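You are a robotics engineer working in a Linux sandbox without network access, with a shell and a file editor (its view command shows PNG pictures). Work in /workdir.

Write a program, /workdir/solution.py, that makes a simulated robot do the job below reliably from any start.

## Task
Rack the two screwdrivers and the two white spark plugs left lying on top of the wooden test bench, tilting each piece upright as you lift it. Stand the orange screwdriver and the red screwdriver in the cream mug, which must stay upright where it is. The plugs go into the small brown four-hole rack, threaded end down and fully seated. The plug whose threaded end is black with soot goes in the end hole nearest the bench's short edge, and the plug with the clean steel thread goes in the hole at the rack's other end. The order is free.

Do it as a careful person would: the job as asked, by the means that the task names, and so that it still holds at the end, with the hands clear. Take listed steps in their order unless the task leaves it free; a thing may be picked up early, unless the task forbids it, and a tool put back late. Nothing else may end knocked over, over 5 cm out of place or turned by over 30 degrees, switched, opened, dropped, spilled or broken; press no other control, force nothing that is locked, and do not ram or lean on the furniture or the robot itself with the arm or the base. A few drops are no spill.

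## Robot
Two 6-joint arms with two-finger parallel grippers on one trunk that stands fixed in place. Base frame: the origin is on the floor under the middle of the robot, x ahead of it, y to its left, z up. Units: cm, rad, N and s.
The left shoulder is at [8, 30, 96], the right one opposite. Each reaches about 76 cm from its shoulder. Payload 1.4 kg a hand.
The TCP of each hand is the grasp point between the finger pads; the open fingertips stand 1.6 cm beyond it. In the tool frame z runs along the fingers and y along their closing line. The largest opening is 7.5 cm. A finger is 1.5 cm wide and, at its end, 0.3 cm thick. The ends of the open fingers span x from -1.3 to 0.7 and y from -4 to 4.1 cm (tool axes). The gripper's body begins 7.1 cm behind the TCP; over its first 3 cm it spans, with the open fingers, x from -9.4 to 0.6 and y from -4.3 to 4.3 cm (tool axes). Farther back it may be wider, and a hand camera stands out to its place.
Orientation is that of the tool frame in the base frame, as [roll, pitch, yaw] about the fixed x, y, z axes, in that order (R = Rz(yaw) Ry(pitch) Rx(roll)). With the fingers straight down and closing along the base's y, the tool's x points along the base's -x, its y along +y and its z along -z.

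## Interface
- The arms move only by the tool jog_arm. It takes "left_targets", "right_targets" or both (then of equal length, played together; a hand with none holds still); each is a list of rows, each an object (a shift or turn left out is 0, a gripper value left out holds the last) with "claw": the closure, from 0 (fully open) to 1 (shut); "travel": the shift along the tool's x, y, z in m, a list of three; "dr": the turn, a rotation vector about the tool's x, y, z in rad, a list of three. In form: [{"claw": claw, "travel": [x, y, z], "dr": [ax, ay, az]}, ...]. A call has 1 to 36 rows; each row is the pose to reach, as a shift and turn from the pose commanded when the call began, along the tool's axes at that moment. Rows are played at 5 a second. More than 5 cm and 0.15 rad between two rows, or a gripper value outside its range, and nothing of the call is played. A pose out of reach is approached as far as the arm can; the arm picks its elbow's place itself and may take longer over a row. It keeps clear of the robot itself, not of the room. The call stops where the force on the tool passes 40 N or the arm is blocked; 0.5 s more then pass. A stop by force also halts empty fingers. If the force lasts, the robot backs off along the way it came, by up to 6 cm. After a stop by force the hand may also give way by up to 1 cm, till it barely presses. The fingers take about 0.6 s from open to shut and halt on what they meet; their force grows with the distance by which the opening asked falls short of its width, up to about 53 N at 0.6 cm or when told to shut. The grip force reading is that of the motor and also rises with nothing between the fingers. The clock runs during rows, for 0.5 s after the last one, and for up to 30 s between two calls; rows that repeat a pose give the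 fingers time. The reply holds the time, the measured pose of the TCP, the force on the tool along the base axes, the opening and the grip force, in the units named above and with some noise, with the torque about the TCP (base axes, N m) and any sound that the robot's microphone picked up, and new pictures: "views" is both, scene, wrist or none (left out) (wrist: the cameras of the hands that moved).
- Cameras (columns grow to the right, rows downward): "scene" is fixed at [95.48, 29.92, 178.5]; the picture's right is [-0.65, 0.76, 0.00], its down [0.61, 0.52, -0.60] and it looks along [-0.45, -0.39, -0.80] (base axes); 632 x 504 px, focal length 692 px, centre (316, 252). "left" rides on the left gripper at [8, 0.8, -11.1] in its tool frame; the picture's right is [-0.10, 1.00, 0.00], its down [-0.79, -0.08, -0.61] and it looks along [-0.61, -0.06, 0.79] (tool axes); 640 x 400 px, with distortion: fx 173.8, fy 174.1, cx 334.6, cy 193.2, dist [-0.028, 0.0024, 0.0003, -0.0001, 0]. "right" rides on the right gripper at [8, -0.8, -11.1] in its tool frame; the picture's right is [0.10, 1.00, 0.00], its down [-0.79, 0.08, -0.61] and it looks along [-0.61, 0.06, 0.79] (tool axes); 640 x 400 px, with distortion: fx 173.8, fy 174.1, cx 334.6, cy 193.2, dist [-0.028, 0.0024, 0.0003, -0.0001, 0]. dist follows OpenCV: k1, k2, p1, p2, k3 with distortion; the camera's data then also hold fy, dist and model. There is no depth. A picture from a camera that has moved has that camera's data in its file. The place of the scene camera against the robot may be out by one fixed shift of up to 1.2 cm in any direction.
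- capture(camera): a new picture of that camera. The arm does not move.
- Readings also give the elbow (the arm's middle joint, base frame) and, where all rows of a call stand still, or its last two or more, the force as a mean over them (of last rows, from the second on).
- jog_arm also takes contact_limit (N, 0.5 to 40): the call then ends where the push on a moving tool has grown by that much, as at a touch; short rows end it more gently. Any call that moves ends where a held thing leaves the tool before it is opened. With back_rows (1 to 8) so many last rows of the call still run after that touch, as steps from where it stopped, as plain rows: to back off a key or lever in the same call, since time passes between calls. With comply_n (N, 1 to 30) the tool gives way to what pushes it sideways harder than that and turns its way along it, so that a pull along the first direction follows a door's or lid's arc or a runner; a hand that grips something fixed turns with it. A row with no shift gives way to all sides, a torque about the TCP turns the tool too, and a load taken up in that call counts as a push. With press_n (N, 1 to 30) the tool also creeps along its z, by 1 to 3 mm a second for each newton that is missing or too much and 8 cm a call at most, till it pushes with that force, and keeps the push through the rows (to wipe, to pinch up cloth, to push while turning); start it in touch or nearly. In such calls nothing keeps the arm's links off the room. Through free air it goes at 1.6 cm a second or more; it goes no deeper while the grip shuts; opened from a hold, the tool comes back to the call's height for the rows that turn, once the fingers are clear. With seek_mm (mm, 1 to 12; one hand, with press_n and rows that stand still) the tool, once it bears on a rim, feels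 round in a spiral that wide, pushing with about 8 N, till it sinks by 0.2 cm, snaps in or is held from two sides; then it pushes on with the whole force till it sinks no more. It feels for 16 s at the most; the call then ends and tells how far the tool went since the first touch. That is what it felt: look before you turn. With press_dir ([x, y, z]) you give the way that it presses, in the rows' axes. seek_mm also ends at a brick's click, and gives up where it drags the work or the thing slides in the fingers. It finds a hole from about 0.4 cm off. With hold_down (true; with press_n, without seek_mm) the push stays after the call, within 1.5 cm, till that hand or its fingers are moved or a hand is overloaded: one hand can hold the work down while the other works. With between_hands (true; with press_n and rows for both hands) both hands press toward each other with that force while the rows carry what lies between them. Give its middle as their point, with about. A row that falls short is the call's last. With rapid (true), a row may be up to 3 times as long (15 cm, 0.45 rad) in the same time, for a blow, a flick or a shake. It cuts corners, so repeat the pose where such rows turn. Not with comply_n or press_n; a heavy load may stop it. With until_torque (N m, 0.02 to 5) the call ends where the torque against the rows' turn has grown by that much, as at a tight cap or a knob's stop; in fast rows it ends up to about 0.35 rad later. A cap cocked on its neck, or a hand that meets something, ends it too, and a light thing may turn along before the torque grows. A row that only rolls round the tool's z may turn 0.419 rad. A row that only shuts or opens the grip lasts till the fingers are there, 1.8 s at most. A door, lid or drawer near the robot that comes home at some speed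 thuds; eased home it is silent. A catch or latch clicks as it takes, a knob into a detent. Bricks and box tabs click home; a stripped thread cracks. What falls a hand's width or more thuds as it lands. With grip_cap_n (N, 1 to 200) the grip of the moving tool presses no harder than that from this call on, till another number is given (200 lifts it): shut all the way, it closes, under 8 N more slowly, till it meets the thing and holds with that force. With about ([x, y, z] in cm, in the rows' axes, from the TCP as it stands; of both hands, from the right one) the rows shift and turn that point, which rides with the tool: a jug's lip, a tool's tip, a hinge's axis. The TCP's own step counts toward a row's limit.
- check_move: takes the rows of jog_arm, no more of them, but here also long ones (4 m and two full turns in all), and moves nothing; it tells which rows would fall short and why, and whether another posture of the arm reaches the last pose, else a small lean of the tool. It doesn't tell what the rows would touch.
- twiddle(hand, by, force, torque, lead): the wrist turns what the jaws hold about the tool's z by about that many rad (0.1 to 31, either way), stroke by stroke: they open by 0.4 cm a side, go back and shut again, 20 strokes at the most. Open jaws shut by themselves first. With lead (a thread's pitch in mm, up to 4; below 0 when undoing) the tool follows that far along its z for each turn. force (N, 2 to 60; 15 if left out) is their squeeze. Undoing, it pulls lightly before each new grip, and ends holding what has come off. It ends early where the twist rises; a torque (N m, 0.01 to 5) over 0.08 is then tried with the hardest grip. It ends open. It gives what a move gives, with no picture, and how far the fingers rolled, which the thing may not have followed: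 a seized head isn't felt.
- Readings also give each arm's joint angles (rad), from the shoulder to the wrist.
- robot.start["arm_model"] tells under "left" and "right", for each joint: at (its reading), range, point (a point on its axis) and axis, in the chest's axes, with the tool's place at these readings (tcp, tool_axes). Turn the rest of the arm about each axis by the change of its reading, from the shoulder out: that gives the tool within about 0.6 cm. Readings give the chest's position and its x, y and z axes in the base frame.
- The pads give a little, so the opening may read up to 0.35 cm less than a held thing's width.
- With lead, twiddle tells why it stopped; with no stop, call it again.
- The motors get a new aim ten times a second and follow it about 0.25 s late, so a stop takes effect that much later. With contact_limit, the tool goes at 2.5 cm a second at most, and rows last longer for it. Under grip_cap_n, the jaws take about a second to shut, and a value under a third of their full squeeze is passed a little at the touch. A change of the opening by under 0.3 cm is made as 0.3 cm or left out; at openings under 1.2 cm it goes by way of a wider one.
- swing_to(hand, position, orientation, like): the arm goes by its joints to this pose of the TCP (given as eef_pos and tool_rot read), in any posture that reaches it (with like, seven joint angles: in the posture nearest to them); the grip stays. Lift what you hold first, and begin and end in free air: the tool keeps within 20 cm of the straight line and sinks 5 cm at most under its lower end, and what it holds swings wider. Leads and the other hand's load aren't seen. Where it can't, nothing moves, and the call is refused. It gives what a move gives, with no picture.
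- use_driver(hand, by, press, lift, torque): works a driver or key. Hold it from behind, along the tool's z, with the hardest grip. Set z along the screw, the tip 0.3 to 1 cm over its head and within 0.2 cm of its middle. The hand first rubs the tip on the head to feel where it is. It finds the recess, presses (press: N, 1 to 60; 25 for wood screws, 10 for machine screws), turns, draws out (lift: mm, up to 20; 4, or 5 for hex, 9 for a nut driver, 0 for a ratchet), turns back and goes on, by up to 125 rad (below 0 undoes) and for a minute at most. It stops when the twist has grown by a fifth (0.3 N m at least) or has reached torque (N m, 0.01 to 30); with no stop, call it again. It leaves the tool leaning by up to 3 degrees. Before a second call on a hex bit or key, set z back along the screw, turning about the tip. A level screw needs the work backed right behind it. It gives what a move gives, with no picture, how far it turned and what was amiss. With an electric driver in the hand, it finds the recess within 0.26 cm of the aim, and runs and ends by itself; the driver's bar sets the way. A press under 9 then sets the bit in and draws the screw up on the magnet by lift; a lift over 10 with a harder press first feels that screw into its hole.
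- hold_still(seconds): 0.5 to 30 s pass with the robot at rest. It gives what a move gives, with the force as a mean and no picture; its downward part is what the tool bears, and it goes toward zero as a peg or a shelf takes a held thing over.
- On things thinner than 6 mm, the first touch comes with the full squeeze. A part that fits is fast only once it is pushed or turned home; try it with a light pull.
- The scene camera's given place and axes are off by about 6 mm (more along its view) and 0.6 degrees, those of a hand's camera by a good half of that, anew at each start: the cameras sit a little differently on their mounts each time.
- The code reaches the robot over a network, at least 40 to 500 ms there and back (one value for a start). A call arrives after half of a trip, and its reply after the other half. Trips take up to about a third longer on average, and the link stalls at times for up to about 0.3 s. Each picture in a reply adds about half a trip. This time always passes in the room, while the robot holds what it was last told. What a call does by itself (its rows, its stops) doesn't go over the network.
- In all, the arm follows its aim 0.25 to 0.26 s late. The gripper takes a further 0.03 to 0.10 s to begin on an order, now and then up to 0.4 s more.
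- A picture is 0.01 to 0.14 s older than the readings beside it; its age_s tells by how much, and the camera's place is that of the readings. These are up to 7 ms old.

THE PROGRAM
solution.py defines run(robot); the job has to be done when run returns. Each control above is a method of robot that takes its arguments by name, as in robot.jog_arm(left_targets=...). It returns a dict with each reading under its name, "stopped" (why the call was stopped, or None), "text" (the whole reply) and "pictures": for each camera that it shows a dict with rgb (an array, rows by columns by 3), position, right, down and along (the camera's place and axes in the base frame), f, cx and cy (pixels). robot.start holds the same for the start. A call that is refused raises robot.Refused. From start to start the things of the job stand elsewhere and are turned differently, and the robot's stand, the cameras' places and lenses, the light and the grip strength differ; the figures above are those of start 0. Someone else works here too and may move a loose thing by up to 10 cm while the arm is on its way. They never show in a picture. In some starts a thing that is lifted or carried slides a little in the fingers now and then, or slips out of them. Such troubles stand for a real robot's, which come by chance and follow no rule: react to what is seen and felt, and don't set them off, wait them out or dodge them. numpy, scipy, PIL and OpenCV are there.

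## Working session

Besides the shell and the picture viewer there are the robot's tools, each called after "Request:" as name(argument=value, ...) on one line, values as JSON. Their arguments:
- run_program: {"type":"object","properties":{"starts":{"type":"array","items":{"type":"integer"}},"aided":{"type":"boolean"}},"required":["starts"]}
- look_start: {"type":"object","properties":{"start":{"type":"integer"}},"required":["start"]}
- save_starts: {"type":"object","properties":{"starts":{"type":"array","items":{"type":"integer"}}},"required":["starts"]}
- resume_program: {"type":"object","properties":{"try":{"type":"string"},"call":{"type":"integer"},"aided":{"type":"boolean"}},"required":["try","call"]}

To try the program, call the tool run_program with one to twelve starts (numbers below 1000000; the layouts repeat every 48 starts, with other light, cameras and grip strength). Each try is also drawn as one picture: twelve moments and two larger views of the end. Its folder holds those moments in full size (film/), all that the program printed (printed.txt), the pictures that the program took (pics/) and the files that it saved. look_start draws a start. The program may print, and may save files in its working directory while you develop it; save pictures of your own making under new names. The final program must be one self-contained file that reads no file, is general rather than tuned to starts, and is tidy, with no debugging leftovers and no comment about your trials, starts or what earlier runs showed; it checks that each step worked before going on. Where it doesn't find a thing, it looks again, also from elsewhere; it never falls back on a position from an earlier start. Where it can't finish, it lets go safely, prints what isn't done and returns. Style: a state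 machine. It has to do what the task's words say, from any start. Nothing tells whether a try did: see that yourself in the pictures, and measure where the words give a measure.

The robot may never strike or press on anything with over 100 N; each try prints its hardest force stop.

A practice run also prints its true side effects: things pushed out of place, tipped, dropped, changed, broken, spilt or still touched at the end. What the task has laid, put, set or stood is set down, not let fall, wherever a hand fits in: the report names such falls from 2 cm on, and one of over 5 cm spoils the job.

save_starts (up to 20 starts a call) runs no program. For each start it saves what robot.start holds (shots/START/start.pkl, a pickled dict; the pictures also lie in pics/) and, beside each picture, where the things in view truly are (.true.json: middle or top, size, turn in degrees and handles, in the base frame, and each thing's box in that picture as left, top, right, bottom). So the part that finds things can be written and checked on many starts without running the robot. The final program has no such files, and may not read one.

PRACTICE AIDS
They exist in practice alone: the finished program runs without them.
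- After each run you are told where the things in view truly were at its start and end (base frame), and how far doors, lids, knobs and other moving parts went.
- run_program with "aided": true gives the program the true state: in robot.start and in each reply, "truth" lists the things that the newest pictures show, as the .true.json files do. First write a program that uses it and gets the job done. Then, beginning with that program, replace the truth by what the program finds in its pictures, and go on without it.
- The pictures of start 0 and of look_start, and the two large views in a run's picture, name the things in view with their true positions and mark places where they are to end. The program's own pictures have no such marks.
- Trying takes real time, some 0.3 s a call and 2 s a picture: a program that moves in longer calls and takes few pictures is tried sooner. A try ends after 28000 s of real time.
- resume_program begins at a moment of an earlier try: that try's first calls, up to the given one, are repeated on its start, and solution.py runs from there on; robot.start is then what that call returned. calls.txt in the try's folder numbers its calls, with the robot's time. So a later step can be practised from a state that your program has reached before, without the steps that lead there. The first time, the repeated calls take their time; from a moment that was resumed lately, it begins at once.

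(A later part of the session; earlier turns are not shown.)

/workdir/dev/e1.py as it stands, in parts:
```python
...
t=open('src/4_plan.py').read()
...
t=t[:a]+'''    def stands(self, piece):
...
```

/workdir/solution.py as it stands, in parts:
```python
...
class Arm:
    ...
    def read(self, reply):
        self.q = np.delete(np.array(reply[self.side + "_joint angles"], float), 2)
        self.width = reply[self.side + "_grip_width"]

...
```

View /tmp/ends.png

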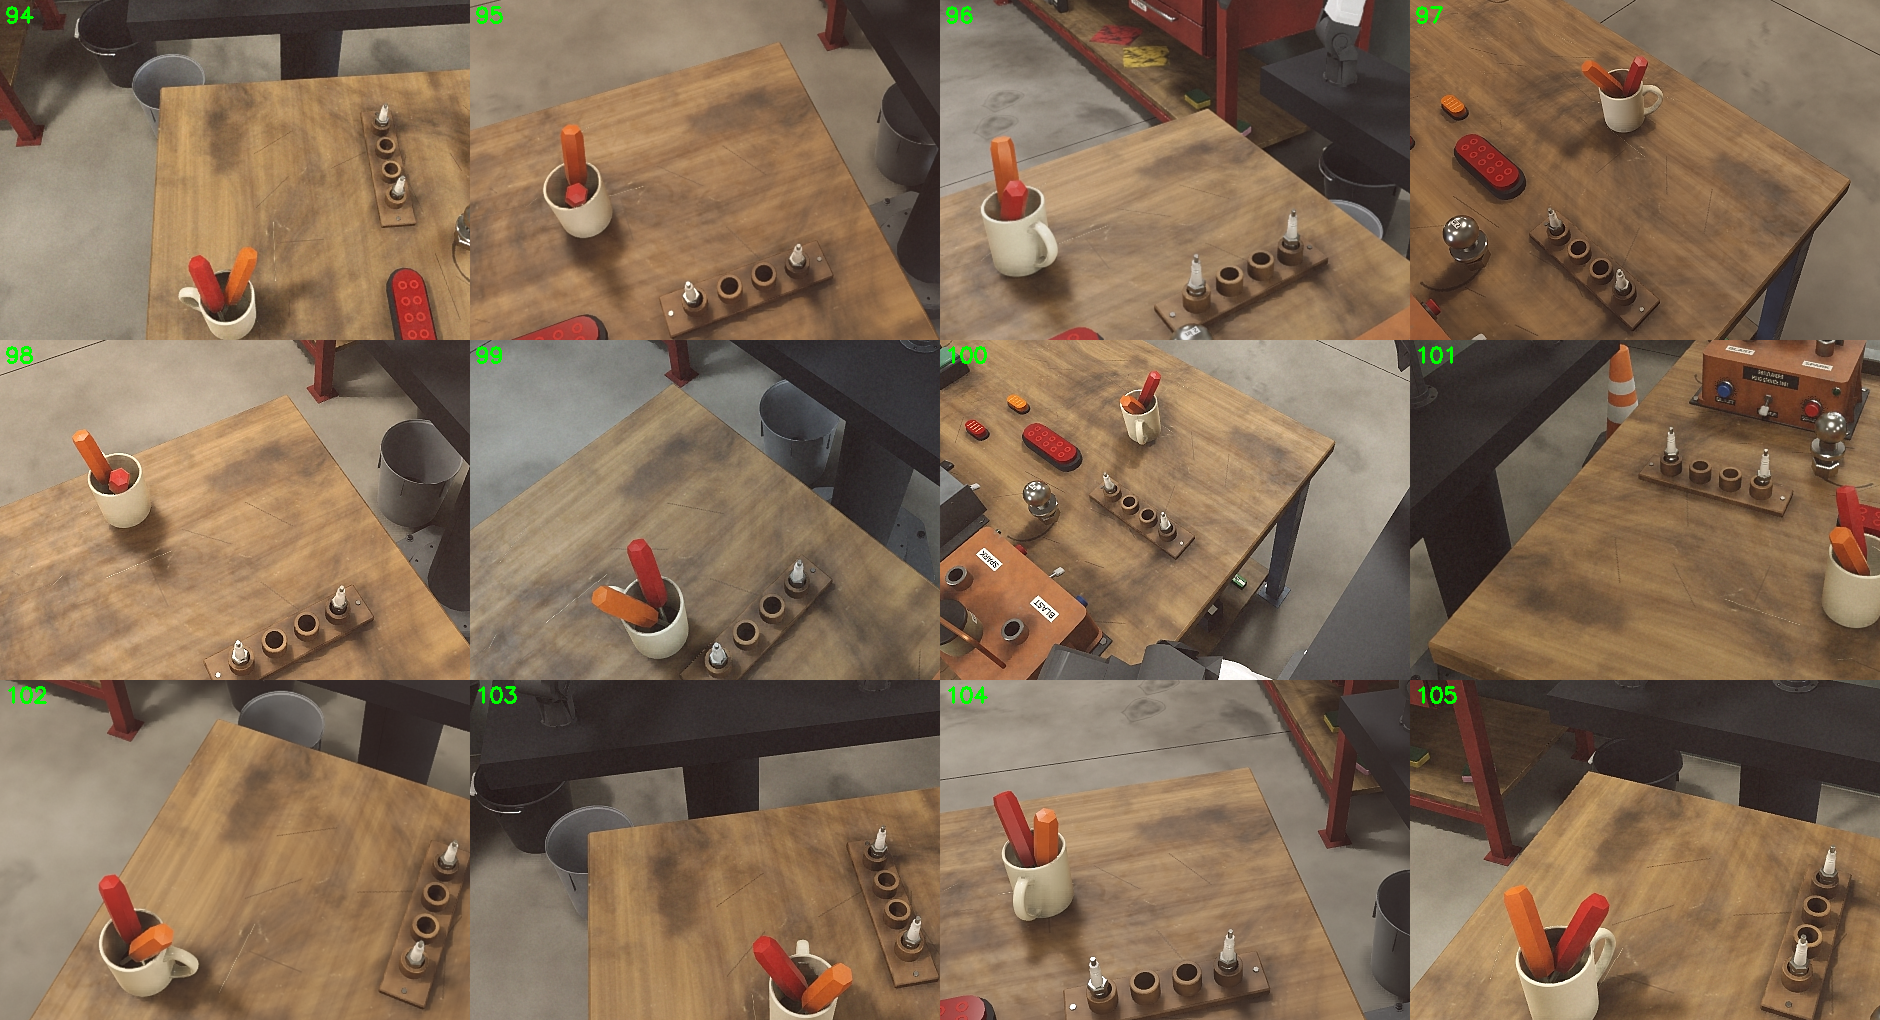

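View /workdir/runs/023_start101/film.png

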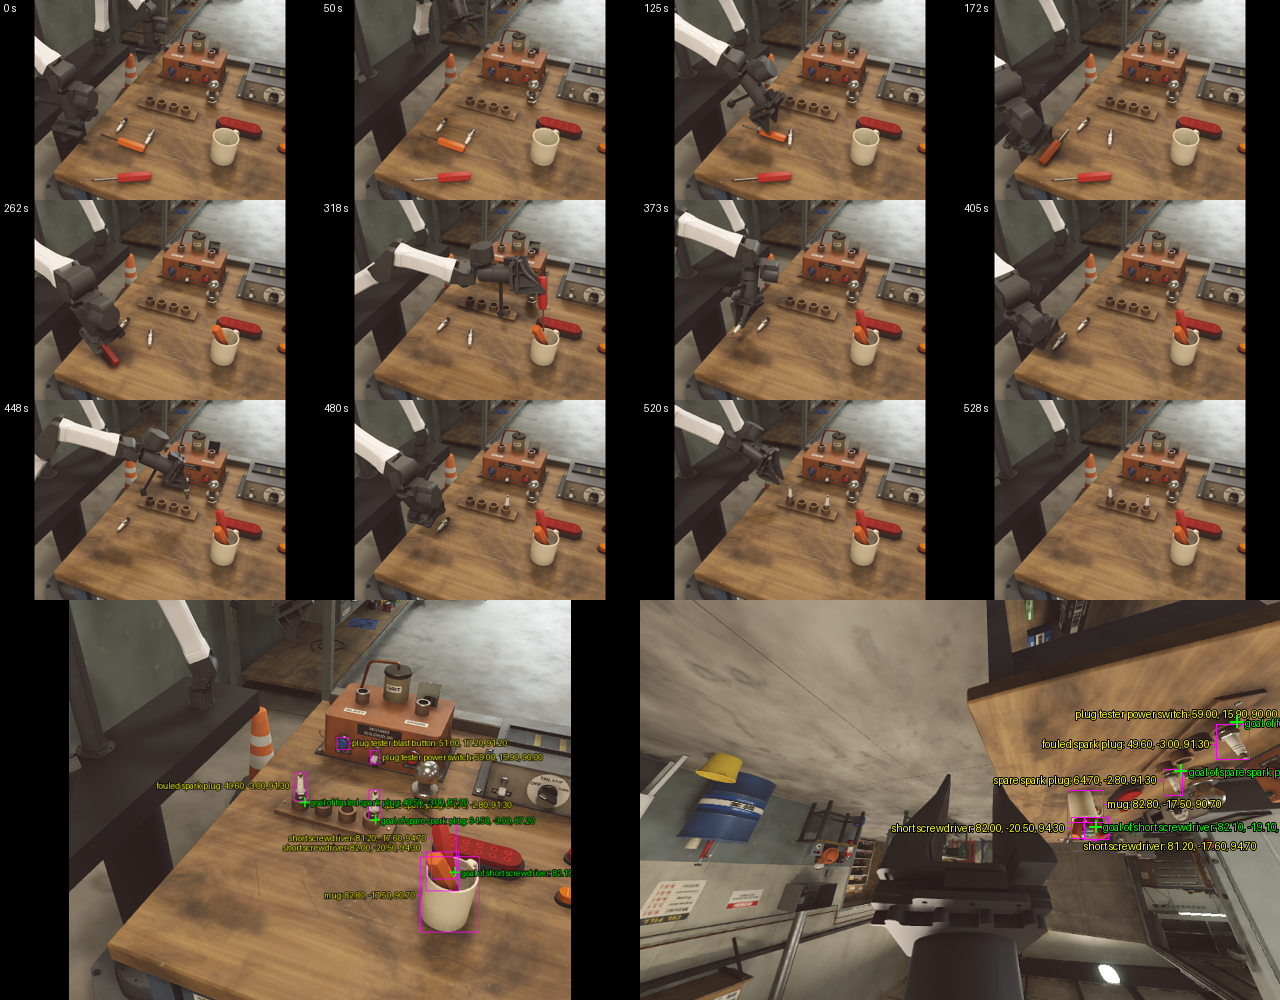

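```bash
cd /workdir; for s in $(seq 94 105); do echo "$s slips $(grep -c 'left the tool' runs/023_start$s/printed.txt) other: $(grep -v -E 'left the tool|All four' runs/023_start$s/printed.txt | tr '\n' ';') thud $(grep -ci thud runs/023_start$s/calls.txt)"; done; head -5 runs/023_start97/calls.txt | cut -c1-200; grep -n -i -E 'left the tool|stopped' runs/023_start{97,98,100,101}/calls.txt | cut -c1-220; echo; grep -n '#' solution.py | grep -v -- '-----'; grep -n -i -E 'trial|start [0-9]|earlier run|truth|debug|todo' solution.py; python - <<'E'
import ast,re
src=open('/workdir/solution.py').read(); t=ast.parse(src)
names=[n.name for n in ast.walk(t) if isinstance(n,(ast.FunctionDef,ast.ClassDef))]
for n in t.body:
    if isinstance(n,ast.Assign):
        names+=[x.id for tg in n.targets for x in ast.walk(tg) if isinstance(x,ast.Name)]
print('used once:',[n for n in set(names) if len(re.findall(r'\b'+n+r'\b',src))<2])
E
```

```text
94 slips 0 other:  thud 0
95 slips 0 other:  thud 0
96 slips 0 other:  thud 0
97 slips 3 other:  thud 0
98 slips 2 other:  thud 0
99 slips 0 other: the clean plug has shifted in the fingers; thud 0
100 slips 1 other: the sooty plug stopped 0.3 cm short; thud 0
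101 slips 3 other:  thud 0
102 slips 0 other:  thud 0
103 slips 0 other:  thud 0
104 slips 0 other:  thud 0
105 slips 0 other:  thud 0
1 1.4 s jog_arm
2 2.6 s swing_to
3 3.7 s swing_to
4 4.5 s jog_arm
5 7.6 s jog_arm

21:NOTHING = np.zeros((0, 4))  # Solid things are lists of spheres: x, y, z and radius.
25:# Geometry
114:# Arm kinematics
185:# Cameras and their calibration
537:# Finding things in pictures
864:# The pieces, the room around them, and planning
870:    rest: float             # height of its axis when it lies on the bench
871:    middle: float           # middle of its coloured part
872:    body: np.ndarray        # spheres that cover it
873:    stand_spots: tuple      # where to grip it to stand it up
874:    stand_leans: tuple      # and how far the fingers then lean toward its tip, in degrees
875:    carry_spots: tuple      # where to grip it to lay it elsewhere
876:    openings: tuple         # finger openings to come down with, the roomier one first
877:    widths: tuple           # least and most that the opening reads with it well gripped
878:    weight: float           # in N
879:    slack: float            # a seeming slide in the fingers that is within the cameras' error
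880:    seen: float             # the least quality of a fit that counts as seeing it
904:    hole: int = None        # a plug's hole in the rack
905:    pose: np.ndarray = None  # origin at the tip, z toward the other end; None while it is not found
940:# What is fixed beside the rack, in the rack's frame: middle, half sizes, corner radius, height.
1030:    on_piece: np.ndarray    # the tool's pose in the piece's frame
1031:    inward: np.ndarray      # the way the fingers come in, in the piece's frame
1032:    lift: np.ndarray        # the move that takes the piece clear, in the piece's frame
1034:    direct: bool = False    # whether this grip is meant to take the piece all the way
1040:    pose: np.ndarray        # where the piece is let go
1041:    back: np.ndarray        # from there to where it hovers first
1245:# Moving an arm
1249:# How far the command has to lead each joint against its friction, and how far it gives per N cm.
1253:LEAST_ELBOW = 0.52  # A straighter elbow makes the force reading unreliable.
1343:# Keeping track of the bench
1565:# The state machine
1585:# Postures high above the bench from which a hand camera overlooks it.
1631:    # Helpers
1751:    # States
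used once: []
```

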